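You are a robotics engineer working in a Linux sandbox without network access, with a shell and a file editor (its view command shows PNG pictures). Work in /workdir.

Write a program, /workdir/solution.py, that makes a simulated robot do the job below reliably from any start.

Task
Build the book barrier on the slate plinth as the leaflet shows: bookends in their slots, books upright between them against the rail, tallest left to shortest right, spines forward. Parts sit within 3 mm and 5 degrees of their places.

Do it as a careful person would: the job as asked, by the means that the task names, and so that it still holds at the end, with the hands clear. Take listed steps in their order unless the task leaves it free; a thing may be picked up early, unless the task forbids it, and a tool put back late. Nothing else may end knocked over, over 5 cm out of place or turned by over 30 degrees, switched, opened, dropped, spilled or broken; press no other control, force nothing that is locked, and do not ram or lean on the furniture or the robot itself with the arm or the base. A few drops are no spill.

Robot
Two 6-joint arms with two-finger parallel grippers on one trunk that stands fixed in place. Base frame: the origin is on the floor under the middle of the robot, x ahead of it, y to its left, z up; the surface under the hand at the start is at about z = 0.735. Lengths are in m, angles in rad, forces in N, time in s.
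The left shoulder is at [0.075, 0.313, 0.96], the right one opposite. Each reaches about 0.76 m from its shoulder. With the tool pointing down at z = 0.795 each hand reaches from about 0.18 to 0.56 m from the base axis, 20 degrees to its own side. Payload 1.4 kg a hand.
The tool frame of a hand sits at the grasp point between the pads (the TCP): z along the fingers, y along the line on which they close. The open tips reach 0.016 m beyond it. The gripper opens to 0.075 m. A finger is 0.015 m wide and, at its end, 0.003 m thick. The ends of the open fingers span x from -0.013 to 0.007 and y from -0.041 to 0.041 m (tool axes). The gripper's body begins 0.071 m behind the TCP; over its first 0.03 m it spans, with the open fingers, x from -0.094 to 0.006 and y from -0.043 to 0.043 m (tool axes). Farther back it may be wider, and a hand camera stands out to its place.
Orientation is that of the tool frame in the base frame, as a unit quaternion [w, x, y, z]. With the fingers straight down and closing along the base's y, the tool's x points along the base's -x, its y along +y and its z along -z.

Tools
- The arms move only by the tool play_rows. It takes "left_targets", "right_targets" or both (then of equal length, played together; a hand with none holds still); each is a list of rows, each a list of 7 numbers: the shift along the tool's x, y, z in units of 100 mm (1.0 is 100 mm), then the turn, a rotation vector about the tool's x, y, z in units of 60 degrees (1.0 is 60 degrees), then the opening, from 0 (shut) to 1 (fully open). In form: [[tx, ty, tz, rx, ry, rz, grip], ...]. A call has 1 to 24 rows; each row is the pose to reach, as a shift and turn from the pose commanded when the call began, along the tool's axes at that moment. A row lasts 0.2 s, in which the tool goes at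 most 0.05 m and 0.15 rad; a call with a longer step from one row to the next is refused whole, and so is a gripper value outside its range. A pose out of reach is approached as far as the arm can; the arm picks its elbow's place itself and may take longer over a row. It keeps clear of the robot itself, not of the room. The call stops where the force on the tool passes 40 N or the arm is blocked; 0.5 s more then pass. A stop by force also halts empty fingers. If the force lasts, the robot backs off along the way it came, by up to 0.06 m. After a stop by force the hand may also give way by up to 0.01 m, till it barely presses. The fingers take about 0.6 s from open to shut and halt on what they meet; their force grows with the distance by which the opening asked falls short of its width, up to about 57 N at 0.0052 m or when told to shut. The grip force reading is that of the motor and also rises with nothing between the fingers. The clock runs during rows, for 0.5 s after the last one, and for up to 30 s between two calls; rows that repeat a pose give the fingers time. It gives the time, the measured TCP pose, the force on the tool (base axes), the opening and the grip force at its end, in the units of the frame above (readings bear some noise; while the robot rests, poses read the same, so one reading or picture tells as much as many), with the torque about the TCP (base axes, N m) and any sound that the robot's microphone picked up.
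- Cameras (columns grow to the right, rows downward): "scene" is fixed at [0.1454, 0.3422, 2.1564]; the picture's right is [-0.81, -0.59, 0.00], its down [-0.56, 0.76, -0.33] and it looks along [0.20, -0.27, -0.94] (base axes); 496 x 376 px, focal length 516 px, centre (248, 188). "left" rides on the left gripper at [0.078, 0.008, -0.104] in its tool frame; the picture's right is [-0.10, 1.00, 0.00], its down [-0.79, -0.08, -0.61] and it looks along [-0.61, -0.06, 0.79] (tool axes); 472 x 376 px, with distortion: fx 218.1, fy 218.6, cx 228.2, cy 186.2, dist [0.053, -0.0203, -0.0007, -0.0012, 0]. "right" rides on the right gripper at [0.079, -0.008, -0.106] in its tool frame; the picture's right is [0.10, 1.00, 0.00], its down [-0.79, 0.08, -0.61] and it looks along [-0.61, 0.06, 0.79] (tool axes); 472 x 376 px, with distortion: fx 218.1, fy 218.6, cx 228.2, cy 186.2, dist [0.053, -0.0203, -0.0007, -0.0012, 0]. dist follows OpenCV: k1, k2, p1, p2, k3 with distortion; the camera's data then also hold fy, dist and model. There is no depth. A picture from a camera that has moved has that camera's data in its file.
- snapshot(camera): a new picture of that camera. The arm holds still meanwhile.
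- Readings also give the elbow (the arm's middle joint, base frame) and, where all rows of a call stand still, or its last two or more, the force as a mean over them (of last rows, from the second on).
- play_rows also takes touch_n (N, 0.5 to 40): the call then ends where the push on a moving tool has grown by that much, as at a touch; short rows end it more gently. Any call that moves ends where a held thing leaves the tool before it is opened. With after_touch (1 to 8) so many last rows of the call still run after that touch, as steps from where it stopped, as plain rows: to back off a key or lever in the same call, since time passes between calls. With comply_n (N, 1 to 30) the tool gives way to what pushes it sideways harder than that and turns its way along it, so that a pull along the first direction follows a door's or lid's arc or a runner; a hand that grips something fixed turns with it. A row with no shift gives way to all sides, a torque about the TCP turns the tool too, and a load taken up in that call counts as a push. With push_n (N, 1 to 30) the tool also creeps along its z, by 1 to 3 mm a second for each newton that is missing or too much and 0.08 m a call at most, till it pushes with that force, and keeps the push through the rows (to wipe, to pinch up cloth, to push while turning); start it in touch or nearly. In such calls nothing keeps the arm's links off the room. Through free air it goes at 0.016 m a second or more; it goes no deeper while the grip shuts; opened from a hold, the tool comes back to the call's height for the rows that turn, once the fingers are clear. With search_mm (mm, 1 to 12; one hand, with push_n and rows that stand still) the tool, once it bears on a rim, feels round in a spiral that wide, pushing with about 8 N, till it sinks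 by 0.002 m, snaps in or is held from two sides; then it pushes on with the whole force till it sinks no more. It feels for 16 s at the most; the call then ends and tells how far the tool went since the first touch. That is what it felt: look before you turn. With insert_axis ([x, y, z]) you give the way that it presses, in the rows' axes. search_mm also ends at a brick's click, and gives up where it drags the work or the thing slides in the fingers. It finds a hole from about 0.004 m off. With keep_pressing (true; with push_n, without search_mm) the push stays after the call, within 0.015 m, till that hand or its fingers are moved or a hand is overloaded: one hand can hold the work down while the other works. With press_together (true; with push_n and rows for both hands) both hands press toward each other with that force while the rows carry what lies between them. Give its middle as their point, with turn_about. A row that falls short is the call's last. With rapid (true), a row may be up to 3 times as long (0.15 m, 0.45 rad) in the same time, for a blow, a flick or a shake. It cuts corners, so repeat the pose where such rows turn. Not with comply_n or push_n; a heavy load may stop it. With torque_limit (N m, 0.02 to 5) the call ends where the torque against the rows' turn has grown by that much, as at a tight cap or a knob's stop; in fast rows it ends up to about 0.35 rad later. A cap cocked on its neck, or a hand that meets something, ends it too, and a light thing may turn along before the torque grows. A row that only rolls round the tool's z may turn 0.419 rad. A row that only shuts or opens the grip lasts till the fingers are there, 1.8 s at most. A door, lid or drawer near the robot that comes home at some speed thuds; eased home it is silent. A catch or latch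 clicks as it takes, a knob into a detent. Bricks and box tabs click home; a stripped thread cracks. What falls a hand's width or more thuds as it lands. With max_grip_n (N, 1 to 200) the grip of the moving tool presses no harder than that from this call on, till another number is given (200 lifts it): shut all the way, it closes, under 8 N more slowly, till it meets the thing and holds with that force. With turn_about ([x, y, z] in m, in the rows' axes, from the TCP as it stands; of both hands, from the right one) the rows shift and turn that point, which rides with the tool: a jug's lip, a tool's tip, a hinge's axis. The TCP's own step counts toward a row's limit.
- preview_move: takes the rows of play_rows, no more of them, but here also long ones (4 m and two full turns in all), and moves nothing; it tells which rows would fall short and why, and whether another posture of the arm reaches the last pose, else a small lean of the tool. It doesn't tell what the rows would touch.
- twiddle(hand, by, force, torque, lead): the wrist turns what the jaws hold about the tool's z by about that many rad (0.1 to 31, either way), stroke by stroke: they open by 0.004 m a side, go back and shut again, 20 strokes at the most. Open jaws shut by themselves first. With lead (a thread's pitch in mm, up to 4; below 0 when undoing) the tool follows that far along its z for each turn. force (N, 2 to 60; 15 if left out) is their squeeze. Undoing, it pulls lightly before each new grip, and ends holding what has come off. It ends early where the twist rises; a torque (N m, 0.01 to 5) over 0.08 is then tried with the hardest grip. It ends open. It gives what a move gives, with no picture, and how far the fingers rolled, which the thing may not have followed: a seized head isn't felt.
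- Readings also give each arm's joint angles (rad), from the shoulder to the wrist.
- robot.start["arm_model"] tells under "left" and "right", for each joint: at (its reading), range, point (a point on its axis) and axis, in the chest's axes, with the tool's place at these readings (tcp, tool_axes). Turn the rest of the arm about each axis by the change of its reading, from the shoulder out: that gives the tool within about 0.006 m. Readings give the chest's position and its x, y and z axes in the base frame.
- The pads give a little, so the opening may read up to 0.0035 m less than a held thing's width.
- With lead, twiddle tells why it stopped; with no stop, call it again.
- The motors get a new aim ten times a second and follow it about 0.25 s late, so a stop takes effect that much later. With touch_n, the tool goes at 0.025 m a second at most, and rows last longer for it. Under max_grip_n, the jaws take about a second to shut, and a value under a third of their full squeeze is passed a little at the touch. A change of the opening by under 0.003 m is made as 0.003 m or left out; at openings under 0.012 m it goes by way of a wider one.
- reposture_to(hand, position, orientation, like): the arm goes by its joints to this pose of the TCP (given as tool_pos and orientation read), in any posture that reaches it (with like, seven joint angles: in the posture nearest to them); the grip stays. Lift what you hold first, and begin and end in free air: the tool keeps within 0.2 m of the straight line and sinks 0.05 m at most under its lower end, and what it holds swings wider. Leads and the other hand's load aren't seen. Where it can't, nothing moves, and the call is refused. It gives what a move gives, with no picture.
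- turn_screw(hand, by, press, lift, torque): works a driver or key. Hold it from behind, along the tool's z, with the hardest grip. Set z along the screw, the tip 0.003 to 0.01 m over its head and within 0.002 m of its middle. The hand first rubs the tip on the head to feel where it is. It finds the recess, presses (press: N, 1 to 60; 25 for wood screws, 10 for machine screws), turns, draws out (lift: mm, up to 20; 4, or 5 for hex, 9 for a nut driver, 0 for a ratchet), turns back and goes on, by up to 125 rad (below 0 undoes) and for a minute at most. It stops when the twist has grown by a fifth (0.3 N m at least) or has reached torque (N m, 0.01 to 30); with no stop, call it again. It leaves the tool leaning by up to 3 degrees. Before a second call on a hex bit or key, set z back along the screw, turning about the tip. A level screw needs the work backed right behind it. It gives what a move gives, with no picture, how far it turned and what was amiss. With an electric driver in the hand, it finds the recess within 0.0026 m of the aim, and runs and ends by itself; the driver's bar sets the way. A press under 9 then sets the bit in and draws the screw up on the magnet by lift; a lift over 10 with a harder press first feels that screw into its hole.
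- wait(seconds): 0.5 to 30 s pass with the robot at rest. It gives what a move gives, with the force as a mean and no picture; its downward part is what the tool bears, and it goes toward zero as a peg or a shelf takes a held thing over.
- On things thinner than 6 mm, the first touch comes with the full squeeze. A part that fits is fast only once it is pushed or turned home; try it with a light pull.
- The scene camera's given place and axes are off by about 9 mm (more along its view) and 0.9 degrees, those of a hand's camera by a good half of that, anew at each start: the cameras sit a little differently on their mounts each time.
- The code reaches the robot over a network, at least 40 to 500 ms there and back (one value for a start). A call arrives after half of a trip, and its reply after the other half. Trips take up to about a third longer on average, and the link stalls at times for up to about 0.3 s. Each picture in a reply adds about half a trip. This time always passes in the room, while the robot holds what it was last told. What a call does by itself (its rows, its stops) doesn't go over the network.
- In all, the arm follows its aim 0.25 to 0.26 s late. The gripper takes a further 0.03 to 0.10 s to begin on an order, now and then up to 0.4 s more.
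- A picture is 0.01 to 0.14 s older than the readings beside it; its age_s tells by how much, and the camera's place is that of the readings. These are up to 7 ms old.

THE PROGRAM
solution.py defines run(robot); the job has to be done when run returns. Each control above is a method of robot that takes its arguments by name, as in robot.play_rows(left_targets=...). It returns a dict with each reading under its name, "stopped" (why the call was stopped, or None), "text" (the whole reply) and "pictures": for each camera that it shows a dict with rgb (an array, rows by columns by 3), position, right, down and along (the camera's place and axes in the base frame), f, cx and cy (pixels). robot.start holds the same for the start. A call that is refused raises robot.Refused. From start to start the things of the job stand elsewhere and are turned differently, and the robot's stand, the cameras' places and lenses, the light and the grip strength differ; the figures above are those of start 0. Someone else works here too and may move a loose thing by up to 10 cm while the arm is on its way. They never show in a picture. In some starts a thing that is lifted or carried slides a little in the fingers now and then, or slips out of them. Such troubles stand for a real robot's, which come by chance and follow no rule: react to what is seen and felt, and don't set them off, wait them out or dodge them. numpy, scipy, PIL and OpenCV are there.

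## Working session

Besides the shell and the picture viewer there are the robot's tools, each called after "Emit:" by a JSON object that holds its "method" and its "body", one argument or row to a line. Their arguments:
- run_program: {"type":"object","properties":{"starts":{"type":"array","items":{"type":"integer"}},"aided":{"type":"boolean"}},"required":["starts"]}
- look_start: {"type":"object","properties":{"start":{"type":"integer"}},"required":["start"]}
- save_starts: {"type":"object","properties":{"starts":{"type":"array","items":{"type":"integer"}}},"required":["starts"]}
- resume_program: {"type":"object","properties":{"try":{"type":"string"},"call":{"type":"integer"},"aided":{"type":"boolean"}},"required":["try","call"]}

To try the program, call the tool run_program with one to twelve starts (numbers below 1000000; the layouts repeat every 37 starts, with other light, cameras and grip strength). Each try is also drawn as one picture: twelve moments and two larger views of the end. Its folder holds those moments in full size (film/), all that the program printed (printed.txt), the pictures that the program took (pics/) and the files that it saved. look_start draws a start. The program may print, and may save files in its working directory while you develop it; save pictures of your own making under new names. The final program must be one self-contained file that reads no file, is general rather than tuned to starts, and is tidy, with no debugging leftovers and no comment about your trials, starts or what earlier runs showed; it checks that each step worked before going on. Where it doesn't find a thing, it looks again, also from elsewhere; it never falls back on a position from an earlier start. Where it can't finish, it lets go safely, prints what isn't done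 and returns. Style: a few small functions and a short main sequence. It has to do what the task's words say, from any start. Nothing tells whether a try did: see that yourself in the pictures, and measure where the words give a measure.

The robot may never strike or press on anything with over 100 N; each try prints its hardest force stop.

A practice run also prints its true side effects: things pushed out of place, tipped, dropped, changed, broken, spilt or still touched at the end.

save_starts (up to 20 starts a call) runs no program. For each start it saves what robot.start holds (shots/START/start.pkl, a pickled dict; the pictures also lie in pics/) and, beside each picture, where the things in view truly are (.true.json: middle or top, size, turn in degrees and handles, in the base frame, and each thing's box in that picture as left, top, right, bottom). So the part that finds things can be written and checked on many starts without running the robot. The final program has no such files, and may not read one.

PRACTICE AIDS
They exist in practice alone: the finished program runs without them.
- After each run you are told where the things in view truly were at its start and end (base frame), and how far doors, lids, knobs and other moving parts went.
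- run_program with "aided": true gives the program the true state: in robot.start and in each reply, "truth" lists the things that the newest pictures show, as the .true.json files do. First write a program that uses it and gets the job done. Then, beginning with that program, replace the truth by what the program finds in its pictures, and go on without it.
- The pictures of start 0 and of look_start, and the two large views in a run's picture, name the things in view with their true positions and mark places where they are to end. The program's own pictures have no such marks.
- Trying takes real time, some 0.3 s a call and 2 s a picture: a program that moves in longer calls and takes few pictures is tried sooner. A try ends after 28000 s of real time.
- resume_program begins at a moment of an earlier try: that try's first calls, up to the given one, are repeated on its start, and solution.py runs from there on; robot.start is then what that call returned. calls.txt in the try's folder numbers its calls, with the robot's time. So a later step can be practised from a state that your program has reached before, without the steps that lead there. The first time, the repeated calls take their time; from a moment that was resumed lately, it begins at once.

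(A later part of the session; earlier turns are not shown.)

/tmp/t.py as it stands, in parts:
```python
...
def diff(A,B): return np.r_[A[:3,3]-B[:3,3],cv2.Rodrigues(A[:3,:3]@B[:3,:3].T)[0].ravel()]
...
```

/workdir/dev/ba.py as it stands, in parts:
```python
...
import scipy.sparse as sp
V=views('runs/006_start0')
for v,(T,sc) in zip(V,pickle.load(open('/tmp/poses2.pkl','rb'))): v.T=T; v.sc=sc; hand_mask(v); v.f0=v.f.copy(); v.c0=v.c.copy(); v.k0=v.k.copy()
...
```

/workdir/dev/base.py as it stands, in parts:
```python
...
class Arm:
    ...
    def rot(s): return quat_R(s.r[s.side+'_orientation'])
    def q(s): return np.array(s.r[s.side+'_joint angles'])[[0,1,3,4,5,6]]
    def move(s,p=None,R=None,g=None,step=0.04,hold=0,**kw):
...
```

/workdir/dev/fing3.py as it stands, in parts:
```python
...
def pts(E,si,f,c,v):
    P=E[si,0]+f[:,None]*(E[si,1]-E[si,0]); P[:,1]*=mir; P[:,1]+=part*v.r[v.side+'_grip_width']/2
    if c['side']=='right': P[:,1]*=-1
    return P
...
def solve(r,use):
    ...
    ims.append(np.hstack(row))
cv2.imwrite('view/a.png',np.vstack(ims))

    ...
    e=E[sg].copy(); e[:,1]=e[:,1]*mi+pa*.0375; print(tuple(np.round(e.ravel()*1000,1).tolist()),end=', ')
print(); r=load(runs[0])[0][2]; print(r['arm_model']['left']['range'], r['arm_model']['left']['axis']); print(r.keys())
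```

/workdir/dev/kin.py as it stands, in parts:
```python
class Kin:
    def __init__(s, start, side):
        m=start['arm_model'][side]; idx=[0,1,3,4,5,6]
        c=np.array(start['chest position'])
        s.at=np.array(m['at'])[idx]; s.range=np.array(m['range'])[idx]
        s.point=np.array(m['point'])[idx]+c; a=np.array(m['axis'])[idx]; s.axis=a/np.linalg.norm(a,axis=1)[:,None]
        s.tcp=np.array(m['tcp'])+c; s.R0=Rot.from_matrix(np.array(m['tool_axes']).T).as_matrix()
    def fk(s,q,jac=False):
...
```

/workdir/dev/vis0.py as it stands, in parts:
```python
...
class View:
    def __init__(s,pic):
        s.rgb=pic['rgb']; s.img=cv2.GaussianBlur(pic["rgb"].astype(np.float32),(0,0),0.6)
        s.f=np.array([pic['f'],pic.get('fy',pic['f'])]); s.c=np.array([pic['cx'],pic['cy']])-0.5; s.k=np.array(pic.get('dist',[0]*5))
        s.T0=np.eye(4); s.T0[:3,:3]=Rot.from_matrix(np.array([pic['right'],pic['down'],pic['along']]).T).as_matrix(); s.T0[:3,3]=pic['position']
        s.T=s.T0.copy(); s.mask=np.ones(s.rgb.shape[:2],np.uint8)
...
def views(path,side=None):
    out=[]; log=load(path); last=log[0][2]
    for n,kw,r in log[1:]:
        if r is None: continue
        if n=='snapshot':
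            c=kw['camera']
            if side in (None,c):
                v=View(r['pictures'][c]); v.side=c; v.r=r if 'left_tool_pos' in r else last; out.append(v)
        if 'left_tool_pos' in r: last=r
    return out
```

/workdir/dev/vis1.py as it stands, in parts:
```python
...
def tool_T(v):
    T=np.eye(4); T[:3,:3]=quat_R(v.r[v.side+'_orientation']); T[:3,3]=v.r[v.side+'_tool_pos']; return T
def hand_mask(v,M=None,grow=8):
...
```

```bash
cd /workdir; cat > dev/core.py <<'E'
import cv2
import numpy as np
from scipy.ndimage import gaussian_filter1d
from scipy.spatial import ConvexHull
from scipy.spatial.transform import Rotation

MM, DEG = 0.001, np.pi / 180
inv, norm = np.linalg.inv, np.linalg.norm

# The kit. Sizes are in m, colours are shares of the table's white.
TABLE_Z, BOARD_Z = 0.735, 0.744
PLINTH_TOP, RAIL_X, SLOT_X, SLOT_Y = 0.024, 0.054, -0.0048, 0.1194
BOOK_DEPTH, END_THICKNESS, END_HEIGHT = 0.112, 0.018, 0.165
BOOKS = {  # thickness, height, colour
    "black": (0.030, 0.186, (0.2, 0.2, 0.2)),
    "white": (0.026, 0.178, (0.8, 0.8, 0.8)),
    "green": (0.028, 0.170, (0.2, 0.5, 0.3)),
    "yellow": (0.024, 0.162, (0.8, 0.7, 0.1)),
    "blue": (0.027, 0.154, (0.2, 0.3, 0.6)),
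    "pink": (0.024, 0.146, (0.8, 0.4, 0.6)),
    "brown": (0.026, 0.138, (0.5, 0.3, 0.2)),
    "orange": (0.025, 0.130, (0.9, 0.4, 0.1)),
}
PAGES, GRANITE, FELT = (0.9, 0.85, 0.75), (0.7, 0.6, 0.45), (0.25, 0.35, 0.27)
SLATE, WOOD = (0.35, 0.35, 0.37), (0.6, 0.35, 0.15)

# The outline of the open left gripper as its camera sees it: both ends of each line, in mm, tool axes.
FINGER_LINES = MM * np.array([
    (6, 41, 11.3, 6, 45.4, -13), (6, 47.5, -17.4, 6, 60.5, -48.4), (2, 62.7, -68.3, -35, 63, -68.1),
    (-10.2, 37.6, 10.2, -22.9, 37.9, -3.3), (-28.4, 38.3, -9.6, -46, 39.5, -29.1),
    (6, -41, 11.3, 6, -45.4, -13), (6, -47.6, -17.5, 6, -61.6, -50.9), (2, -62.5, -61.2, -35, -62.2, -61.3),
    (-10.2, -37.6, 10.2, -22.9, -37.9, -3.3), (-28.4, -38.3, -9.6, -50.2, -39.8, -33.8),
    (6, 5.5, -62.9, 6, 26.5, -62.9), (-1.3, -18, -69.6, -1.3, 1.4, -69.6)]).reshape(-1, 2, 3)
FINGER = MM * np.array([(x, y, z) for z, far, thick in ((16, -7, 3), (-52, -67, 25), (-68, -78, 25))
                        for x in (6, far) for y in (0, thick)])
OPEN = 0.075


class Trouble(Exception):
    """A step did not work."""


# ---------------------------------------------------------------- geometry

def frame(shift=(0, 0, 0), turn=(0, 0, 0)):
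    T = np.eye(4)
    T[:3, :3], T[:3, 3] = cv2.Rodrigues(np.array(turn, float))[0], shift
    return T


def coords(T):
    """The shift and the rotation vector of a frame."""
    return np.r_[T[:3, 3], Rotation.from_matrix(T[:3, :3]).as_rotvec()]


def carry(T, points):
    return points @ T[:3, :3].T + T[:3, 3]


def twists(T):
    """The twists (v, w) of shifts along and turns about the axes of a frame, one to a column."""
    return np.block([[T[:3, :3], np.cross(T[:3, 3], T[:3, :3].T).T], [np.zeros((3, 3)), T[:3, :3]]])


def box(xs, ys, zs):
    return np.array([(x, y, z) for x in xs for y in ys for z in zs], float)


def beads(a, b, normals=np.zeros(6), spacing=2 * MM):
    """Points along an edge, each with the edge's direction and the normals of the faces that meet there."""
    count = max(2, int(norm(b - a) / spacing))
    points = np.linspace(a, b, count + 2)[1:-1]
    return np.c_[points, np.tile(np.r_[(b - a) / norm(b - a), normals], (count, 1))]


class Part:
    """A rigid thing made of coloured convex solids, with the edges and surface points that it is known by."""

    def __init__(self, name, solids=(), lines=(), size=None, floor=BOARD_Z):
        self.name, self.size, self.floor = name, size, floor
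        self.T, self.holder, self.known, self.fit = np.eye(4), None, False, 0.0
        self.hulls, edges, spots = [], [beads(a, b) for a, b in lines], []
        rng = np.random.default_rng(0)
        for corners, colour in solids:
            hull = ConvexHull(corners)
            normals = hull.equations[:, :3]
            self.hulls.append(np.unique(hull.equations.round(7), axis=0))
            for i, j in ((i, j) for i, near in enumerate(hull.neighbors) for j in near if j > i):
                if normals[i] @ normals[j] < 0.999:
                    a, b = corners[np.intersect1d(hull.simplices[i], hull.simplices[j])]
                    edges.append(beads(a, b, np.r_[normals[i], normals[j]]))
            for (a, b, c), normal in zip(corners[hull.simplices], normals):
                pages = name in BOOKS and max(normal[0], normal[2]) > 0.5
                for w in rng.dirichlet((1.5, 1.5, 1.5), 12):
                    area = norm(np.cross(b - a, c - a)) / 24
                    spots.append(np.r_[w @ [a, b, c], normal * area, PAGES if pages else colour])
        self.edges, self.spots = np.vstack(edges), np.array(spots)
        self.edge_ids = np.concatenate([np.full(len(e), i) for i, e in enumerate(edges)])

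    def pose(self):
        return self.holder.tool() @ self.T if self.holder else self.T

    def hides(self, eye, points):
        back = inv(self.pose())
        eye = carry(back, eye)
        rays = carry(back, points) - eye
        reach, hidden = 1 - 3 * MM / norm(rays, axis=1), np.zeros(len(points), bool)
        for planes in self.hulls:
            rate = rays @ planes[:, :3].T + 1e-12
            meet = -(planes[:, :3] @ eye + planes[:, 3] + 0.2 * MM) / rate
            hidden |= np.where(rate < 0, meet, 0).max(1).clip(0) < np.minimum(np.where(rate > 0, meet, 9).min(1), reach)
        return hidden


def make_kit():
    slots = []
    for sign in (1, -1):
        corners = box((SLOT_X - 0.0455, SLOT_X + 0.0455), sign * SLOT_Y + np.array([-0.0095, 0.0095]), [PLINTH_TOP])
        slots += [corners[[i, j]] for i, j in ((0, 1), (1, 3), (3, 2), (2, 0))]
    plinth = [(box((-0.066, 0.066), (-0.146, 0.146), (0, PLINTH_TOP)), SLATE),
              (box((RAIL_X, 0.066), (-0.1452, 0.1452), (PLINTH_TOP, 0.052)), WOOD)]
    kit = [Part("plinth", plinth, slots),
           Part("board", [(box((-0.155, 0.155), (-0.42, 0.42), (0, BOARD_Z - TABLE_Z)), FELT)], floor=TABLE_Z)]
    for name, (thickness, height, colour) in BOOKS.items():
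        corners = box((-0.5, 0.5), (-0.5, 0.5), (0, 1)) * (BOOK_DEPTH, thickness, height)
        kit.append(Part(name, [(corners, colour)], size=(BOOK_DEPTH, thickness, height)))
    outline = ((-0.045, 0), (0.045, 0), (0.045, END_HEIGHT), (0.009, END_HEIGHT), (-0.045, 0.03))
    corners = np.array([(x, y * END_THICKNESS, z) for x, z in outline for y in (-0.5, 0.5)])
    for name in ("left bookend", "right bookend"):
        kit.append(Part(name, [(corners, GRANITE)], size=(0.09, END_THICKNESS, END_HEIGHT)))
    return {part.name: part for part in kit}


# ---------------------------------------------------------------- the arms

class Arm:
    """One arm. Poses given to it are true ones; it allows for the errors of its joint readings."""

    def __init__(self, robot, side):
        self.robot, self.side, self.sign, self.reply = robot, side, 1 if side == "left" else -1, robot.start
        model, chest = robot.start["arm_model"][side], np.array(robot.start["chest position"])
        self.at, self.axes, self.points = np.array(model["at"]), np.array(model["axis"]), model["point"] + chest
        self.home = frame(model["tcp"] + chest, Rotation.from_matrix(np.transpose(model["tool_axes"])).as_rotvec())
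        self.mount = inv(self.read_pose()) @ camera_frame(robot.start["pictures"][side])
        self.offsets, self.play, self.raised = np.zeros(7), np.zeros(7), 0.0
        self.opening, self.white, self.seen_at = OPEN, None, self.joints()
        self.outline = Part("fingers", lines=FINGER_LINES * (1, self.sign, 1))
        self.outline.holder = self

    def read(self, what):
        return np.array(self.reply[f"{self.side}_{what}"])

    def joints(self):
        return self.read("joint angles")

    def read_pose(self):
        return frame(self.read("tool_pos"), Rotation.from_quat(np.roll(self.read("orientation"), -1)).as_rotvec())

    def chain(self, joints):
        """The tool frame at these joint angles, and the twists of the joints."""
        T, columns = np.eye(4), []
        for axis, point, angle in zip(self.axes, self.points, joints - self.at):
            columns.append(np.r_[np.cross(carry(T, point), T[:3, :3] @ axis), T[:3, :3] @ axis])
            T = T @ frame(point) @ frame(turn=axis * angle) @ frame(-point)
        return T @ self.home, np.transpose(columns)

    def error(self, joints):
        """What takes the tool from where it is read to where it is, at these joint readings."""
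        true = self.chain(joints + self.offsets + self.play)[0]
        return frame((0, 0, self.raised)) @ true @ inv(self.chain(joints)[0])

    def tool(self):
        return self.error(self.joints()) @ self.read_pose()

    def as_read(self, goal):
        """The reading at which the tool truly has this pose."""
        joints = self.joints()
        for _ in range(25):
            T, J = self.chain(joints + self.offsets + self.play)
            J = np.vstack([J[:3] + np.cross(J[3:].T, T[:3, 3]).T, 0.3 * J[3:]])
            miss = np.r_[goal[:3, 3] - T[:3, 3], 0.3 * coords(goal @ inv(T))[3:]]
            joints = joints + np.linalg.solve(J.T @ J + 3e-4 * np.eye(7), J.T @ miss).clip(-0.3, 0.3)
            if norm(miss) < MM:
                break
        return inv(self.error(joints)) @ goal

    def solids(self):
        """The hand's solids in the tool frame."""
        half = self.read("grip_width") / 2
        fingers = [(FINGER + (0, half, 0)) * (1, sign, 1) for sign in (1, -1)]
        return fingers + [box((-0.094, 0.006), (-0.044, 0.044), (-0.1, -0.062))]


# ---------------------------------------------------------------- seeing

def camera_frame(picture):
    axes = np.transpose([picture["right"], picture["down"], picture["along"]])
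    return frame(picture["position"], Rotation.from_matrix(axes).as_rotvec())


def shade(rgb):
    """Two numbers for the hue and one for the brightness, each in units of its usual spread."""
    r, g, b = np.moveaxis(np.log(np.asarray(rgb) + 0.06), -1, 0)
    return np.stack([(r - g) / 0.12, (g - b) / 0.2, (r + g + b) / 3 / 0.35], -1)


class View:
    """A picture of a hand camera."""

    def __init__(self, arm, picture, arms):
        self.arm, rgb = arm, picture["rgb"].astype(np.float32)
        self.focal = np.array([picture["f"], picture.get("fy", picture["f"])])
        self.centre, self.dist = np.array([picture["cx"], picture["cy"]]) - 0.5, picture.get("dist", [0] * 5)
        if arm.white is None:
            pixels = rgb.reshape(-1, 3)
            arm.white = np.median(pixels[pixels.sum(1) > np.percentile(pixels.sum(1), 75)], axis=0)
        self.image = cv2.GaussianBlur(rgb / arm.white.astype(np.float32), (0, 0), 0.6)
        self.update()
        self.free = np.ones(rgb.shape[:2], np.uint8)
        for other in arms:
            for corners in other.solids():
                points = carry(other.tool(), corners)
                if (carry(inv(self.T), points)[:, 2] > 0.01).all():
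                    cv2.fillConvexPoly(self.free, cv2.convexHull(self.project(points).astype(np.int32)), 0)
        self.free = cv2.erode(self.free, np.ones((9, 9), np.uint8))

    def update(self):
        self.T = self.arm.tool() @ self.arm.mount

    def project(self, points):
        local = (points - self.T[:3, 3]) @ self.T[:3, :3]
        x, y = np.moveaxis(local[..., :2] / np.maximum(local[..., 2:], 1e-3), -1, 0).clip(-9, 9)
        k1, k2, p1, p2, k3 = self.dist
        r = np.minimum(x * x + y * y, 2.2)
        gain = 1 + r * (k1 + r * (k2 + r * k3))
        bent = [x * gain + 2 * p1 * x * y + p2 * (r + 2 * x * x), y * gain + p1 * (r + 2 * y * y) + 2 * p2 * x * y]
        return np.stack(bent, -1) * self.focal + self.centre

    def shows(self, pixels, masked=True):
        """Which of these pixels lie in the picture and are not covered by a hand."""
        height, width = self.free.shape
        u, v = np.moveaxis(pixels.round().astype(int), -1, 0)
        inside = (u > 3) & (u < width - 4) & (v > 3) & (v < height - 4)
        return inside & ((self.free[v * inside, u * inside] > 0) | (not masked))

    def visible(self, points, others):
        hidden = [other.hides(self.T[:3, 3], points) for other in others]
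        return ~np.any(hidden, axis=0) if hidden else np.ones(len(points), bool)

    def edges(self, part, others):
        """The part's visible edge points: pixels, normals, and how a twist moves them along their normals."""
        T = part.pose()
        sight = carry(inv(T), self.T[:3, 3]) - part.edges[:, :3]
        facing = np.maximum((sight * part.edges[:, 6:9]).sum(1), (sight * part.edges[:, 9:]).sum(1)) >= 0
        points, along = carry(T, part.edges[:, :3]), part.edges[:, 3:6] @ T[:3, :3].T
        pixels = self.project(points)
        run = np.cumsum(norm(np.diff(pixels, axis=0, prepend=pixels[:1]), axis=1)) // 5
        keep = np.flatnonzero(facing & (np.diff(run, prepend=-1) > 0) & self.shows(pixels, bool(part.hulls)))
        keep = keep[self.visible(points[keep], others)]
        points, pixels = points[keep], pixels[keep]
        slopes = np.stack([self.project(points + 1e-5 * axis) - pixels for axis in np.eye(3)], 1) / 1e-5
        tangents = np.einsum("nk,nkd->nd", along[keep], slopes)
        normals = tangents[:, ::-1] * (-1, 1) / (norm(tangents, axis=1)[:, None] + 1e-9)
        pull = np.einsum("nkd,nd->nk", slopes, normals)
        return pixels, normals, np.c_[pull, np.cross(points, pull)], part.edge_ids[keep]

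    def contrast(self, pixels, normals, reach):
        """The strength of edges across each normal, at half-pixel steps from -reach to reach."""
        steps = np.arange(-reach - 1, reach + 1.1, 0.5)[:, None]
        tangents, profile = normals[:, ::-1] * (1, -1), 0
        for side in (-3, -1.5, 0, 1.5, 3):
            at = ((pixels + side * tangents)[:, None] + steps * normals[:, None]).astype(np.float32)
            profile += cv2.remap(self.image, at, None, cv2.INTER_LINEAR, borderMode=cv2.BORDER_REPLICATE) / 5
        return norm(profile[:, 4:] - profile[:, :-4], axis=2)

    def nearest_edges(self, pixels, normals, reach):
        """How far along each normal the picture's edge lies, and how well it shows."""
        strength = self.contrast(pixels, normals, reach + 0.5)
        before, here, after = strength[:, :-2], strength[:, 1:-1], strength[:, 2:]
        steps = np.arange(-reach, reach + 0.1, 0.5)
        merit = (here > before) * (here >= after) * np.sqrt(here) * np.exp(-0.8 * (steps / reach) ** 2)
        best = np.arange(len(pixels)), merit.argmax(1)
        finer = 0.25 * (before - after)[best] / np.minimum((before - 2 * here + after)[best], -1e-6)
        return steps[best[1]] + finer.clip(-0.25, 0.25), ((here[best] - 0.03) / 0.06).clip(0, 1) * (merit[best] > 0)


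class World:
    """Where the parts and the arms truly are: one Kalman filter, fed with the edges in the hands' pictures."""

    def __init__(self, robot):
        self.robot, self.parts = robot, make_kit()
        self.arms = {side: Arm(robot, side) for side in ("left", "right")}
        spreads = []
        for arm in self.arms.values():
            arm.states = len(spreads) + np.arange(21)
            spreads += [1 * DEG] * 4 + [2.5 * DEG] * 3 + [PLAY] * 7 + [3 * MM] + [5 * MM] * 3 + [0.4 * DEG] * 3
        for part in self.parts.values():
            part.states = len(spreads) + np.arange(6)
            spreads += [0] * 6
        self.P, self.drift = np.diag(np.square(spreads)), np.zeros(len(spreads))

    def known(self):
        return [part for part in self.parts.values() if part.known]

    def put(self, part, T, spread, holder=None):
        """Starts the estimate of a part afresh, in the base frame or in the frame of the hand that holds it."""
        part.T, part.holder, part.known = T, holder, True
        self.P[part.states], self.P[:, part.states] = 0, 0
        self.doubt(part, spread)

    def doubt(self, part, spread):
        self.P[part.states, part.states] += np.square(np.multiply(spread, [MM] * 3 + [DEG] * 3))

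    def loosen(self, arm, least=0.0):
        """Forgets the joints' play as far as the arm has moved since its last picture."""
        moved, play = np.abs(arm.joints() - arm.seen_at), arm.states[7:14]
        kept = np.exp(-least - 3 * moved.max() - np.minimum(30 * moved, 0.1))
        arm.play, arm.seen_at = arm.play * kept, arm.joints()
        self.P[play] *= kept[:, None]
        self.P[:, play] *= kept
        self.P[play, play] += (1 - kept ** 2) * PLAY ** 2

    def shift(self, step, view):
        self.drift += step
        for arm in self.arms.values():
            d = step[arm.states]
            arm.offsets, arm.play, arm.raised = arm.offsets + d[:7], arm.play + d[7:14], arm.raised + d[14]
            arm.mount = arm.mount @ frame(d[15:18], d[18:])
        for part in self.known():
            part.T = part.T @ frame(*np.split(step[part.states], 2))
        view.update()

    def lever(self, part, view):
        """How each state twists the part against the camera."""
        A = np.zeros((6, len(self.P)))
        for arm, sign in ((view.arm, -1), (part.holder, 1)):
            if arm:
                J = arm.chain(arm.joints() + arm.offsets + arm.play)[1]
                A[:, arm.states[:15]] += sign * np.c_[J, J, np.eye(6)[2]]
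        A[:, view.arm.states[15:]] -= twists(view.T)
        if part.known:
            A[:, part.states] += twists(part.pose())
        return A

    def outlines(self, view, parts):
        """The visible edge points of these parts, and how each state moves them."""
        others, found = self.known(), []
        for index, part in enumerate(parts):
            pixels, normals, pull, ids = view.edges(part, others)
            share = 1 / (1 + np.bincount(ids)[ids] / 12)
            found.append((pixels, normals, pull @ self.lever(part, view), share, np.full(len(ids), index)))
        return [np.concatenate(column) for column in zip(*found)]

    def align(self, view, parts):
        """Finds the likeliest overlay of these parts on the picture by a random search within the doubt."""
        rng = np.random.default_rng(0)
        pixels, normals, J, share, _ = self.outlines(view, parts)
        if len(pixels) < 8:
            return
        sizes, ways = np.linalg.eigh(self.P)
        root = ways * np.sqrt(sizes.clip(0))
        _, gains, ways = np.linalg.svd(J @ root / np.sqrt(len(J)), full_matrices=False)
        if gains[0] < 0.7:
            return
        basis = root @ ways[:max(2, min(8, (gains > 0.3).sum()))].T
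        moves, reach = J @ basis, int(min(3.5 * norm(gains) + 3, 40))
        strength = ((view.contrast(pixels, normals, reach) - 0.025) / 0.1).clip(0, 1) ** 0.7
        strength = (strength - 0.7 * gaussian_filter1d(strength, 10)) * share[:, None]
        results = []
        for _ in range(4):
            mean, spread = np.zeros(basis.shape[1]), 1.5 * np.eye(basis.shape[1])
            for _ in range(8):
                blur = max(1.2, 0.5 * np.sqrt(np.mean(np.sum(moves @ spread * moves, 1))))
                tries = rng.multivariate_normal(mean, spread, 600)
                at = (2 * (tries @ moves.T + reach)).round().astype(int).clip(0, 4 * reach)
                merit = gaussian_filter1d(strength, min(blur, 4))[np.arange(len(J)), at].sum(1)
                merit -= 0.15 * (tries ** 2).sum(1)
                best = tries[np.argsort(-merit)[:30]]
                mean, spread = best.mean(0), 1.3 * np.cov(best.T)
            results.append((merit.max(), mean))
        self.shift(basis @ max(results, key=lambda result: result[0])[1], view)

    def settle(self, view, parts):
        """Fits the states to the nearest edges, rates each part's fit and returns the covariance that results."""
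        P = self.P
        for reach in (3, 2, 1.5):
            pixels, normals, J, share, owner = self.outlines(view, parts)
            if len(pixels) < 8:
                return P
            misses, trust = view.nearest_edges(pixels, normals, reach)
            left = misses
            for _ in range(3):
                weights = share * trust / (1 + (left / (0.35 * reach)) ** 2) ** 2 / 0.4 ** 2
                P = np.linalg.solve(np.eye(len(P)) + self.P @ (J.T * weights) @ J, self.P)
                step = P @ (J.T @ (weights * (misses + J @ self.drift))) - self.drift
                left = misses - J @ step
            self.shift(step, view)
        for index, part in enumerate(parts):
            part.shown = (owner == index).sum()
            part.fit = (trust * np.exp(-(left / 0.8) ** 2))[owner == index].sum() / max(part.shown, 1)
        return (P + P.T) / 2


PLAY = 0.25 * DEG
E
cat > dev/dbg.py <<'E'
import pickle, time, os, sys, glob
np.set_printoptions(precision=4,suppress=True,linewidth=200)
def load(path):
    out=[]
    with open(path+'/log.pkl','rb') as f:
        while True:
            try: out.append(pickle.load(f))
            except Exception: return out
class Logged:
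    def __init__(s,robot):
        s.robot=robot; s.start=robot.start; s.Refused=robot.Refused; s.f=open('log.pkl','wb'); s.n=0
        pickle.dump(('start',{},robot.start),s.f)
    def note(s,**kw): pickle.dump(('note',kw,None),s.f); s.f.flush()
    def __getattr__(s,name):
        def call(**kw):
            r=getattr(s.robot,name)(**kw); s.n+=1; s.last=r
            pickle.dump((name,kw,r),s.f); s.f.flush()
            return r
        return call
class Fake:
    def __init__(s,start): s.start=start
def shots(path):
    log=load(path); last=log[0][2]; out=[]
    for n,kw,r in log[1:]:
        if r is None: continue
        if n=='snapshot': out.append((kw['camera'],r['pictures'][kw['camera']],last))
        elif 'left_tool_pos' in r: last=r
    return log[0][2],out
def layout(n):
    n%=37; dx,dy=(0,0) if n in (0,2,10,14,29) else (.05,0) if n in (1,9,13,16,19,21,26) else (.05,.05) if n in (22,27,32) else (0,.05)
    at=dict(black=(.437,-.249),white=(.437,.338),green=(.437,-.371),yellow=(.437,.216),blue=(.425,.399),pink=(.425,-.31),brown=(.425,.277),orange=(.425,-.188),plinth=(.43,.014),board=(.505,.014))
    at['left bookend']=(.6,.284); at['right bookend']=(.6,-.256)
    return {k:np.array([x+dx,y+dy]) for k,(x,y) in at.items()}
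def draw(W,view,parts=None,s=2,gamma=0.7,text=''):
    im=cv2.resize((255*np.clip(view.image[:,:,::-1]*0.85,0,1)**gamma).astype(np.uint8),None,fx=s,fy=s,interpolation=cv2.INTER_CUBIC)
    for c in cv2.findContours(1-view.free,cv2.RETR_LIST,cv2.CHAIN_APPROX_SIMPLE)[0]: cv2.polylines(im,[(c*s).astype(np.int32)],True,(255,120,0),1)
    parts=W.known() if parts is None else parts
    if parts:
        px,nn,J,sh,ow=W.outlines(view,parts)
        if len(px):
            off,w=view.nearest_edges(px,nn,2)
            for uv,n,w_,o in zip(px,nn,w,off):
                t=np.array([n[1],-n[0]])*1.2; a=((uv-t+.5)*s-.5)*16; b=((uv+t+.5)*s-.5)*16
                cv2.line(im,tuple(a.astype(int)),tuple(b.astype(int)),(0,255,0) if w_>0.3 and abs(o)<0.7 else (0,0,255),1,cv2.LINE_AA,4)
    im=im[::-1,::-1].copy(); cv2.putText(im,text,(5,18),0,0.6,(0,255,255),1,cv2.LINE_AA); return im
def sheet(ims,ncol,path):
    ims=list(ims)
    while len(ims)%ncol: ims.append(np.zeros_like(ims[0]))
    cv2.imwrite(path,np.vstack([np.hstack(ims[i:i+ncol]) for i in range(0,len(ims),ncol)]))
E
cat > dev/t2.py <<'E'
exec(open('/workdir/dev/core.py').read()); exec(open('/workdir/dev/dbg.py').read())
ref={(r,s):T for r,s,T in pickle.load(open('dev/fing3.pkl','rb'))[-1]}
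for run in sorted(glob.glob('runs/008_start*')):
    start,S=shots(run); line=run[-8:]
    for side in ('left','right'):
        mine=[x for x in S if x[0]==side]
        for name,(pic,r) in (('st',(start['pictures'][side],start)),('v0',mine[0][1:]),('v3',mine[3][1:])):
            W=World(Fake(start)); a=W.arms[side]; a.reply=r; t=time.time()
            v=View(a,pic,W.arms.values())
            W.align(v,[a.outline]); W.settle(v,[a.outline])
            if a.outline.fit<0.6: W.align(v,[a.outline]); W.settle(v,[a.outline])
            d=coords(a.mount@inv(ref[run,side])); e=np.r_[(a.mount[:3,3]-ref[run,side][:3,3])*1000,d[3:]/DEG]
            line+=f' | {name} {a.outline.fit:.2f} {abs(e[:3]).max():.1f} {abs(e[3:]).max():.2f}'
    print(line,round(time.time()-t,2))
E
python dev/t2.py
```

```text
8_start1 | st 0.78 0.2 0.07 | v0 0.92 0.3 0.08 | v3 0.94 0.1 0.04 | st 0.88 0.5 0.14 | v0 0.95 0.4 0.15 | v3 0.94 0.5 0.17 0.11
_start10 | st 0.84 0.3 0.12 | v0 0.88 0.1 0.06 | v3 0.92 0.1 0.02 | st 0.86 0.6 0.17 | v0 0.92 0.5 0.16 | v3 0.89 0.9 0.27 0.11
_start13 | st 0.84 0.5 0.17 | v0 0.91 0.4 0.10 | v3 0.96 0.3 0.09 | st 0.86 0.3 0.13 | v0 0.87 0.3 0.10 | v3 0.93 0.3 0.13 0.12
8_start2 | st 0.79 0.2 0.08 | v0 0.92 0.2 0.07 | v3 0.94 0.2 0.09 | st 0.88 0.2 0.11 | v0 0.95 0.2 0.06 | v3 0.92 0.2 0.07 0.11
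_start22 | st 0.73 0.7 0.32 | v0 0.83 0.3 0.11 | v3 0.92 0.2 0.10 | st 0.77 0.2 0.07 | v0 0.92 0.4 0.18 | v3 0.90 0.2 0.08 0.12
_start27 | st 0.79 0.9 0.35 | v0 0.93 0.9 0.27 | v3 0.94 0.9 0.31 | st 0.88 0.4 0.12 | v0 0.95 0.6 0.20 | v3 0.93 0.5 0.14 0.11
8_start3 | st 0.82 0.1 0.10 | v0 0.95 0.4 0.10 | v3 0.92 0.1 0.02 | st 0.87 0.2 0.08 | v0 0.96 0.4 0.13 | v3 0.97 0.5 0.19 0.12
_start32 | st 0.76 0.8 0.32 | v0 0.89 0.5 0.19 | v3 0.94 0.7 0.23 | st 0.87 0.9 0.35 | v0 0.89 0.7 0.26 | v3 0.89 0.9 0.33 0.13
8_start5 | st 0.84 0.3 0.15 | v0 0.87 0.4 0.16 | v3 0.93 0.3 0.10 | st 0.93 0.3 0.13 | v0 0.96 0.3 0.08 | v3 0.93 0.4 0.13 0.11
8_start6 | st 0.81 0.5 0.19 | v0 0.89 0.3 0.08 | v3 0.95 0.3 0.10 | st 0.88 0.2 0.07 | v0 0.93 0.2 0.09 | v3 0.92 0.3 0.12 0.12
8_start8 | st 0.83 0.5 0.13 | v0 0.90 0.3 0.10 | v3 0.95 0.2 0.07 | st 0.93 0.4 0.13 | v0 0.98 0.4 0.15 | v3 0.95 0.6 0.19 0.12
8_start9 | st 0.83 0.4 0.12 | v0 0.86 0.4 0.15 | v3 0.93 0.5 0.18 | st 0.87 0.3 0.14 | v0 0.92 0.2 0.09 | v3 0.91 0.2 0.10 0.12
```

```bash
cd /workdir; cat > dev/t3.py <<'E'
exec(open('/workdir/dev/core.py').read()); exec(open('/workdir/dev/dbg.py').read())
import collections
cols=collections.defaultdict(list); ims=[]
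for run in sorted(glob.glob('runs/008_start*')):
    start,S=shots(run); n=int(run.split('start')[1]); L=layout(n); W=World(Fake(start)); line=run[-8:]; t=time.time()
    for k,p in W.parts.items(): W.put(p,frame((*L[k],p.floor)),(.5,.5,0,0,0,.2))
    for side in ('left','right'):
        a=W.arms[side]; mine=[x for x in S if x[0]==side]
        for i in (3,2,1,0,4):
            _,pic,r=mine[i]
            for b in W.arms.values(): b.reply=r
            W.loosen(a); W.drift[:]=0
            v=View(a,pic,W.arms.values())
            if i in (3,0):
                W.align(v,[a.outline]); W.P=W.settle(v,[a.outline]); W.drift[:]=0; v=View(a,pic,W.arms.values())
            K=W.known()
            W.align(v,K)
            if i==3: W.align(v,K)
            W.P=W.settle(v,K)
            f=sum(p.fit*p.shown for p in K)/sum(p.shown for p in K); line+=f' {f:.2f}'
            if n in (22,) and i in (3,0): ims.append(draw(W,v))
            if f>0.5:
                for p in K:
                    P=carry(p.pose(),p.spots[:,:3]); N=p.spots[:,3:6]@p.pose()[:3,:3].T; sight=v.T[:3,3]-P; sight/=norm(sight,axis=1)[:,None]
                    px=v.project(P); ok=((sight*N).sum(1)/norm(N,axis=1)>0.25)&v.shows(px); ok[ok]=v.visible(P[ok],K)
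                    u=px[ok].round().astype(int); c=v.image[u[:,1],u[:,0]]
                    for key,face in ((tuple(x),f_) for x in np.unique(p.spots[:,6:],axis=0) for f_ in 'xyz'):
                        sel=(np.abs(p.spots[ok,6:]-key).sum(1)<1e-6)&(np.abs(p.spots[ok,3:6]).argmax(1)=='xyz'.index(face))
                        if sel.sum()>5: cols[('pages' if key==PAGES else 'wood' if key==WOOD else p.name[-7:],face)].append(np.median(c[sel],0))
        line+=' dq '+str(np.round(a.offsets/DEG,1)[[0,1,3,4,5,6]])
    print(line,round(time.time()-t,1))
for k in sorted(cols):
    c=np.array(cols[k]); print(k,len(c),np.round(np.median(c,0),2),np.round(shade(c).std(0),2))
sheet(ims,2,'view/a.png')
E
python dev/t3.py
```

```text
8_start1 0.73 0.67 0.62 0.66 0.73 dq [-1.2 -1.   1.  -0.1 -2.2  2.8] 0.70 0.65 0.62 0.64 0.70 dq [ 0.1 -2.1  0.5 -0.4 -0.6 -0.6] 5.7
_start10 0.81 0.69 0.71 0.59 0.65 dq [ 1.3 -1.6  0.2 -0.6  1.5 -1.8] 0.73 0.60 0.62 0.59 0.60 dq [ 0.8 -1.1  0.6 -0.6  1.4 -0.5] 4.9
_start13 0.72 0.68 0.65 0.65 0.72 dq [ 0.1 -0.7  0.6 -0.1 -0.9 -2.8] 0.66 0.61 0.58 0.61 0.65 dq [ 0.1 -0.2  0.5  0.   0.9  1. ] 5.9
8_start2 0.80 0.68 0.72 0.62 0.69 dq [-0.   0.1  0.   0.6  0.4  1.7] 0.73 0.62 0.65 0.60 0.63 dq [ 1.2 -0.7  0.6 -0.5  2.6  0.9] 5.4
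_start22 0.67 0.64 0.60 0.56 0.67 dq [ 1.2 -0.3  0.1  0.2  2.4 -1.5] 0.60 0.56 0.58 0.59 0.65 dq [-0.2  2.  -0.6  1.7  1.2  0.6] 5.8
_start27 0.73 0.73 0.67 0.63 0.48 dq [ 1.  -3.3  1.9 -2.1  1.4  2.1] 0.70 0.67 0.64 0.56 0.69 dq [-1.1 -3.3  1.  -0.5 -3.8  1.8] 6.2
8_start3 0.74 0.65 0.70 0.63 0.71 dq [ 0.3 -1.3  0.4 -0.2  0.1  1.1] 0.65 0.58 0.43 0.36 0.43 dq [ 1.7 -3.5  0.6 -2.2  1.4  2.3] 7.2
_start32 0.71 0.66 0.64 0.60 0.68 dq [ 1.4  0.1  0.1 -0.1  2.6 -3.3] 0.68 0.67 0.64 0.64 0.74 dq [ 0.  -0.   0.2  0.4  0.4 -0.7] 7.3
8_start5 0.76 0.69 0.71 0.59 0.67 dq [-0.3  2.3 -0.7  1.2 -0.4 -4.7] 0.67 0.60 0.39 0.36 0.57 dq [ 1.3 -3.3  0.6 -0.9  1.3  3.6] 5.3
8_start6 0.78 0.69 0.71 0.65 0.69 dq [ 0.5 -1.1  0.2 -0.   0.4 -0.3] 0.74 0.63 0.71 0.63 0.71 dq [0.2 0.4 0.4 0.1 1.6 1.7] 5.5
8_start8 0.76 0.67 0.68 0.59 0.63 dq [-0.7  2.1 -0.6  1.6 -0.9 -1.8] 0.69 0.62 0.51 0.52 0.68 dq [ 1.3 -2.1  0.9 -1.   1.9  2.3] 8.0
8_start9 0.73 0.67 0.64 0.60 0.66 dq [ 0.6 -1.5  0.6 -0.4  0.7 -0.1] 0.67 0.61 0.60 0.63 0.69 dq [-0.6  1.1  0.3  0.9 -0.3 -0.6] 6.4
('black', 'x') 63 [0.36 0.36 0.35] [0.22 0.2  0.56]
('black', 'y') 48 [0.27 0.22 0.19] [0.74 0.4  0.34]
('blue', 'x') 27 [0.41 0.54 0.77] [0.58 0.37 0.48]
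('blue', 'y') 21 [0.24 0.28 0.35] [0.36 0.31 0.41]
('board', 'x') 65 [0.5  0.47 0.38] [0.27 0.19 0.28]
('board', 'z') 82 [0.27 0.31 0.26] [0.41 0.25 0.33]
('bookend', 'x') 167 [0.76 0.69 0.56] [0.35 0.19 0.84]
('bookend', 'y') 136 [0.47 0.43 0.33] [0.26 0.19 0.55]
('bookend', 'z') 108 [0.84 0.77 0.62] [0.13 0.13 0.3 ]
('brown', 'x') 45 [0.69 0.5  0.39] [0.66 0.59 0.51]
('brown', 'y') 21 [0.3  0.21 0.07] [0.57 0.72 0.47]
('green', 'x') 40 [0.35 0.53 0.37] [0.5  0.34 0.4 ]
('green', 'y') 23 [0.26 0.33 0.22] [0.84 0.24 0.41]
('orange', 'x') 67 [1.05 0.54 0.37] [0.74 0.95 0.44]
('orange', 'y') 57 [0.84 0.34 0.1 ] [1.09 1.25 0.79]
('pages', 'z') 395 [0.97 0.9  0.78] [0.27 0.18 0.39]
('pink', 'x') 42 [0.98 0.67 0.74] [0.22 0.07 0.23]
('pink', 'y') 11 [0.42 0.33 0.33] [0.64 0.34 0.23]
('plinth', 'x') 83 [0.29 0.29 0.31] [0.13 0.11 0.28]
('plinth', 'y') 42 [0.13 0.11 0.1 ] [1.41 0.38 0.79]
('plinth', 'z') 113 [0.39 0.39 0.4 ] [0.13 0.1  0.27]
('white', 'x') 38 [1.11 1.07 1.03] [0.13 0.12 0.27]
('white', 'y') 26 [0.45 0.41 0.35] [0.28 0.2  0.52]
('wood', 'x') 114 [0.42 0.29 0.15] [0.18 0.23 0.27]
('wood', 'y') 11 [0.41 0.27 0.12] [1.22 0.63 0.45]
('wood', 'z') 114 [0.58 0.44 0.29] [0.27 0.21 0.25]
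('yellow', 'x') 63 [1.01 0.86 0.32] [0.2  1.06 0.38]
('yellow', 'y') 57 [0.58 0.47 0.12] [0.17 0.82 0.22]
```

View /workdir/view/a.png

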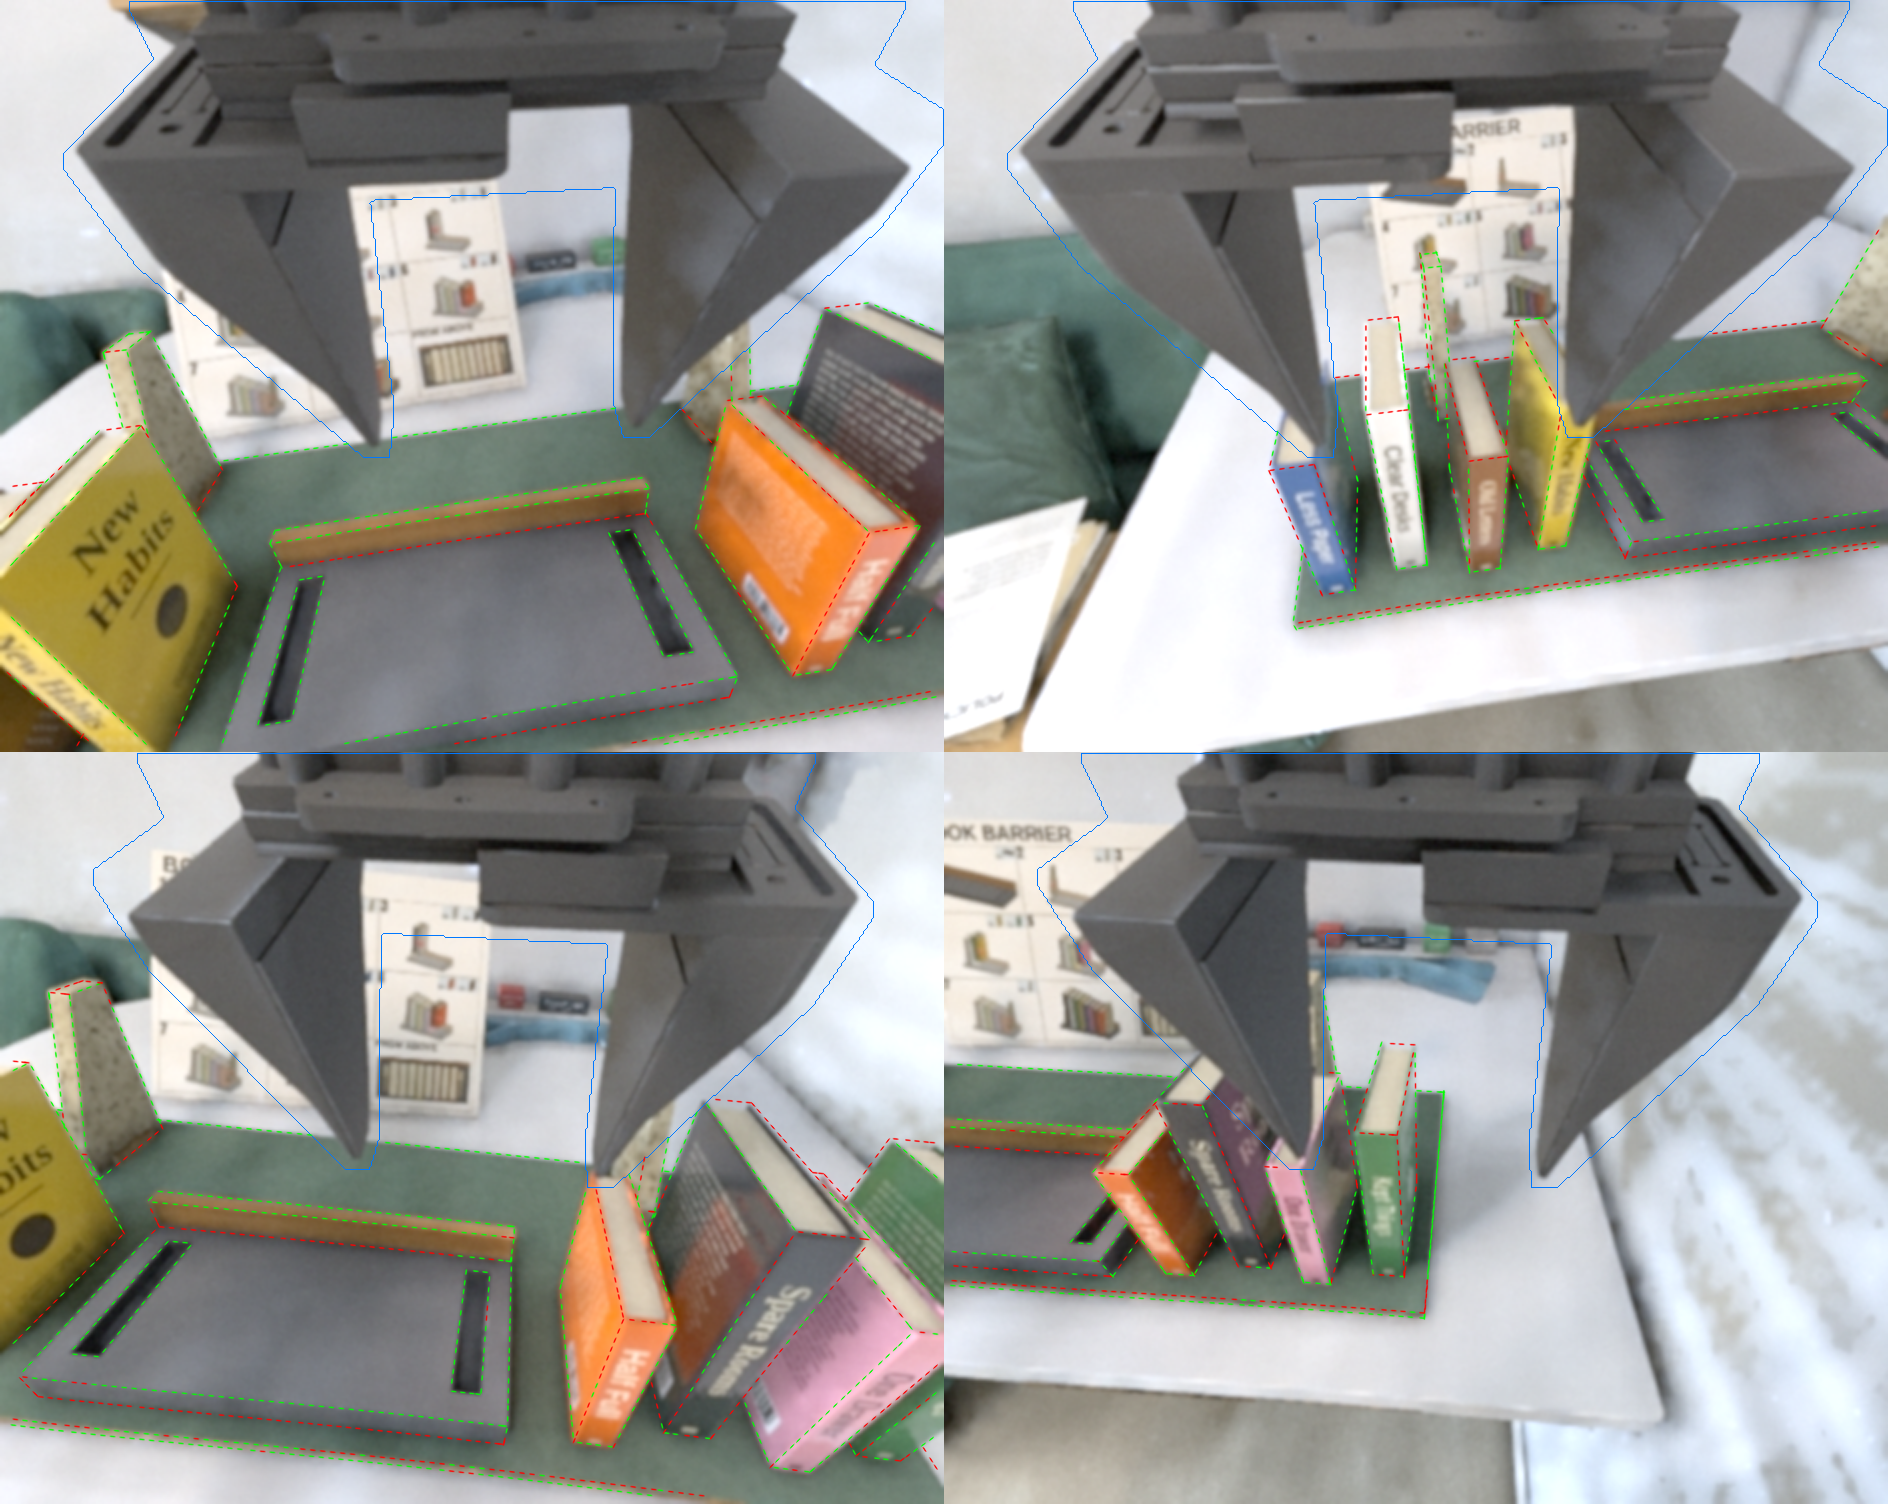

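```bash
cd /workdir; cat > dev/t4.py <<'E'
exec(open('/workdir/dev/core.py').read()); exec(open('/workdir/dev/dbg.py').read())
PLAY=0.6*DEG
out={}
for run in ['runs/006_start0']+sorted(glob.glob('runs/008_start*')):
    start,S=shots(run); n=int(run.split('start')[1]); L=layout(n); W=World(Fake(start)); line=run[-8:]; t=time.time()
    for k,p in W.parts.items(): W.put(p,frame((*L[k],p.floor)),(0,0,0,0,0,0))
    for side in ('left','right'):
        a=W.arms[side]; mine=[x for x in S if x[0]==side]; out[n,side]=[]
        for pic,r in [(start['pictures'][side],start)]+[x[1:] for x in mine if x[2][side+'_grip_width']>.0745][:6]:
            for b in W.arms.values(): b.reply=r
            W.drift[:]=0; v=View(a,pic,W.arms.values()); W.align(v,[a.outline]); W.P=W.settle(v,[a.outline])
        for i in ((3,2,1,0,4) if n else range(len(mine))):
            _,pic,r=mine[i]
            for b in W.arms.values(): b.reply=r
            W.loosen(a); W.drift[:]=0
            v=View(a,pic,W.arms.values()); K=W.known()
            W.align(v,K); W.align(v,K); P=W.settle(v,K)
            f=sum(p.fit*p.shown for p in K)/max(1,sum(p.shown for p in K)); line+=f' {f:.2f}'
            if f>0.5:
                W.P=P; A=W.lever(W.parts['plinth'],v); out[n,side].append((a.joints(),a.read_pose(),a.tool(),v,v.T.copy(),A@P@A.T))
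            else: W.shift(-W.drift.copy(),v)
    print(line,round(time.time()-t,1))
    for side in ('left','right'):
        for o in out[n,side]: o[3].arm=None
pickle.dump({k:[(o[0],o[1],o[2],o[5]) for o in v] for k,v in out.items()},open('dev/poses.pkl','wb'))
pickle.dump({k:[o[3] for o in v] for k,v in out.items() if k[0] in (0,1,9)},open('dev/views.pkl','wb'))
E
python dev/t4.py | cut -c1-330; cat > dev/t5.py <<'E'
exec(open('/workdir/dev/core.py').read()); exec(open('/workdir/dev/dbg.py').read())
V=pickle.load(open('dev/views.pkl','rb')); L=layout(0); C=[]
for key in ((0,'left'),(0,'right')):
  for v in V[key]:
    for k,(t,h,_) in BOOKS.items():
        c=np.array([*L[k],.744+h])+(-.04,0,0); px=v.project(c)
        if v.shows(px[None])[0] and 30<px[0]<440 and 30<px[1]<340 and v.T[2,3]>c[2]+.04: C.append((norm(v.T[:3,3]-c),k,v))
C.sort(key=lambda x:x[0]); ims=[]; seen={}
for d,k,v in C:
    if seen.get(k,0)>=1: continue
    seen[k]=seen.get(k,0)+1; t,h,_=BOOKS[k]; c=np.array([*L[k],.744+h]); p0=v.project(c+(-.045,0,0)).astype(int)-30
    im=cv2.resize((255*np.clip(v.image[p0[1]:p0[1]+60,p0[0]:p0[0]+60,::-1]*.8,0,1)**.7).astype(np.uint8),(480,480),interpolation=cv2.INTER_CUBIC)
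    for ins,col in ((0,(0,255,0)),(.002,(0,0,255))):
        P=c+np.array([(.056,t/2-ins,0),(-.056+ins,t/2-ins,0),(-.056+ins,-t/2+ins,0),(.056,-t/2+ins,0)]); P=np.vstack([np.linspace(P[i],P[i+1],30) for i in range(3)])
        for u in v.project(P): cv2.circle(im,tuple(((u-p0+.5)*8).astype(int)),1,col,-1)
    im=im[::-1,::-1].copy(); cv2.putText(im,f'{k} {d:.3f}',(5,18),0,.6,(0,255,255)); ims.append(im)
sheet(ims,4,'view/a.png')
E
python dev/t5.py
```

```text
6_start0 0.62 0.63 0.79 0.61 0.61 0.61 0.61 0.52 0.76 0.79 0.77 0.79 0.74 0.80 0.73 0.79 0.72 0.73 0.79 0.60 0.66 0.66 0.64 0.69 0.84 0.67 0.68 0.71 0.73 0.67 0.68 0.74 0.63 0.61 0.63 0.71 0.64 0.83 0.82 0.82 0.81 0.82 0.80 0.81 0.83 0.82 0.82 0.83 0.61 0.66 0.64 0.63 0.69 0.78 0.79 0.87 0.81 0.71 0.74 0.75 31.0
8_start1 0.66 0.64 0.62 0.66 0.71 0.66 0.63 0.62 0.66 0.70 8.9
_start10 0.79 0.65 0.71 0.62 0.68 0.72 0.56 0.62 0.61 0.65 8.1
_start13 0.65 0.63 0.64 0.66 0.70 0.60 0.59 0.59 0.63 0.65 9.0
8_start2 0.77 0.65 0.70 0.64 0.69 0.74 0.60 0.69 0.63 0.67 8.0
_start22 0.63 0.59 0.59 0.56 0.66 0.56 0.58 0.59 0.60 0.68 8.9
_start27 0.66 0.69 0.67 0.69 0.68 0.61 0.66 0.65 0.66 0.70 9.2
8_start3 0.72 0.62 0.68 0.62 0.70 0.63 0.59 0.68 0.62 0.65 8.6
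_start32 0.64 0.62 0.62 0.59 0.68 0.64 0.65 0.65 0.66 0.73 9.1
8_start5 0.71 0.64 0.69 0.58 0.65 0.68 0.58 0.59 0.61 0.64 8.7
8_start6 0.76 0.65 0.69 0.65 0.68 0.73 0.62 0.71 0.62 0.69 8.5
8_start8 0.72 0.63 0.67 0.59 0.61 0.71 0.61 0.68 0.62 0.69 9.0
8_start9 0.67 0.64 0.64 0.62 0.66 0.62 0.59 0.61 0.65 0.70 9.5Traceback (most recent call last):
  File "/workdir/dev/t5.py", line 12, in <module>
    im=cv2.resize((255*np.clip(v.image[p0[1]:p0[1]+60,p0[0]:p0[0]+60,::-1]*.8,0,1)**.7).astype(np.uint8),(480,480),interpolation=cv2.INTER_CUBIC)
cv2.error: OpenCV(4.12.0) /io/opencv/modules/imgproc/src/resize.cpp:4208: error: (-215:Assertion failed) !ssize.empty() in function 'resize'
```

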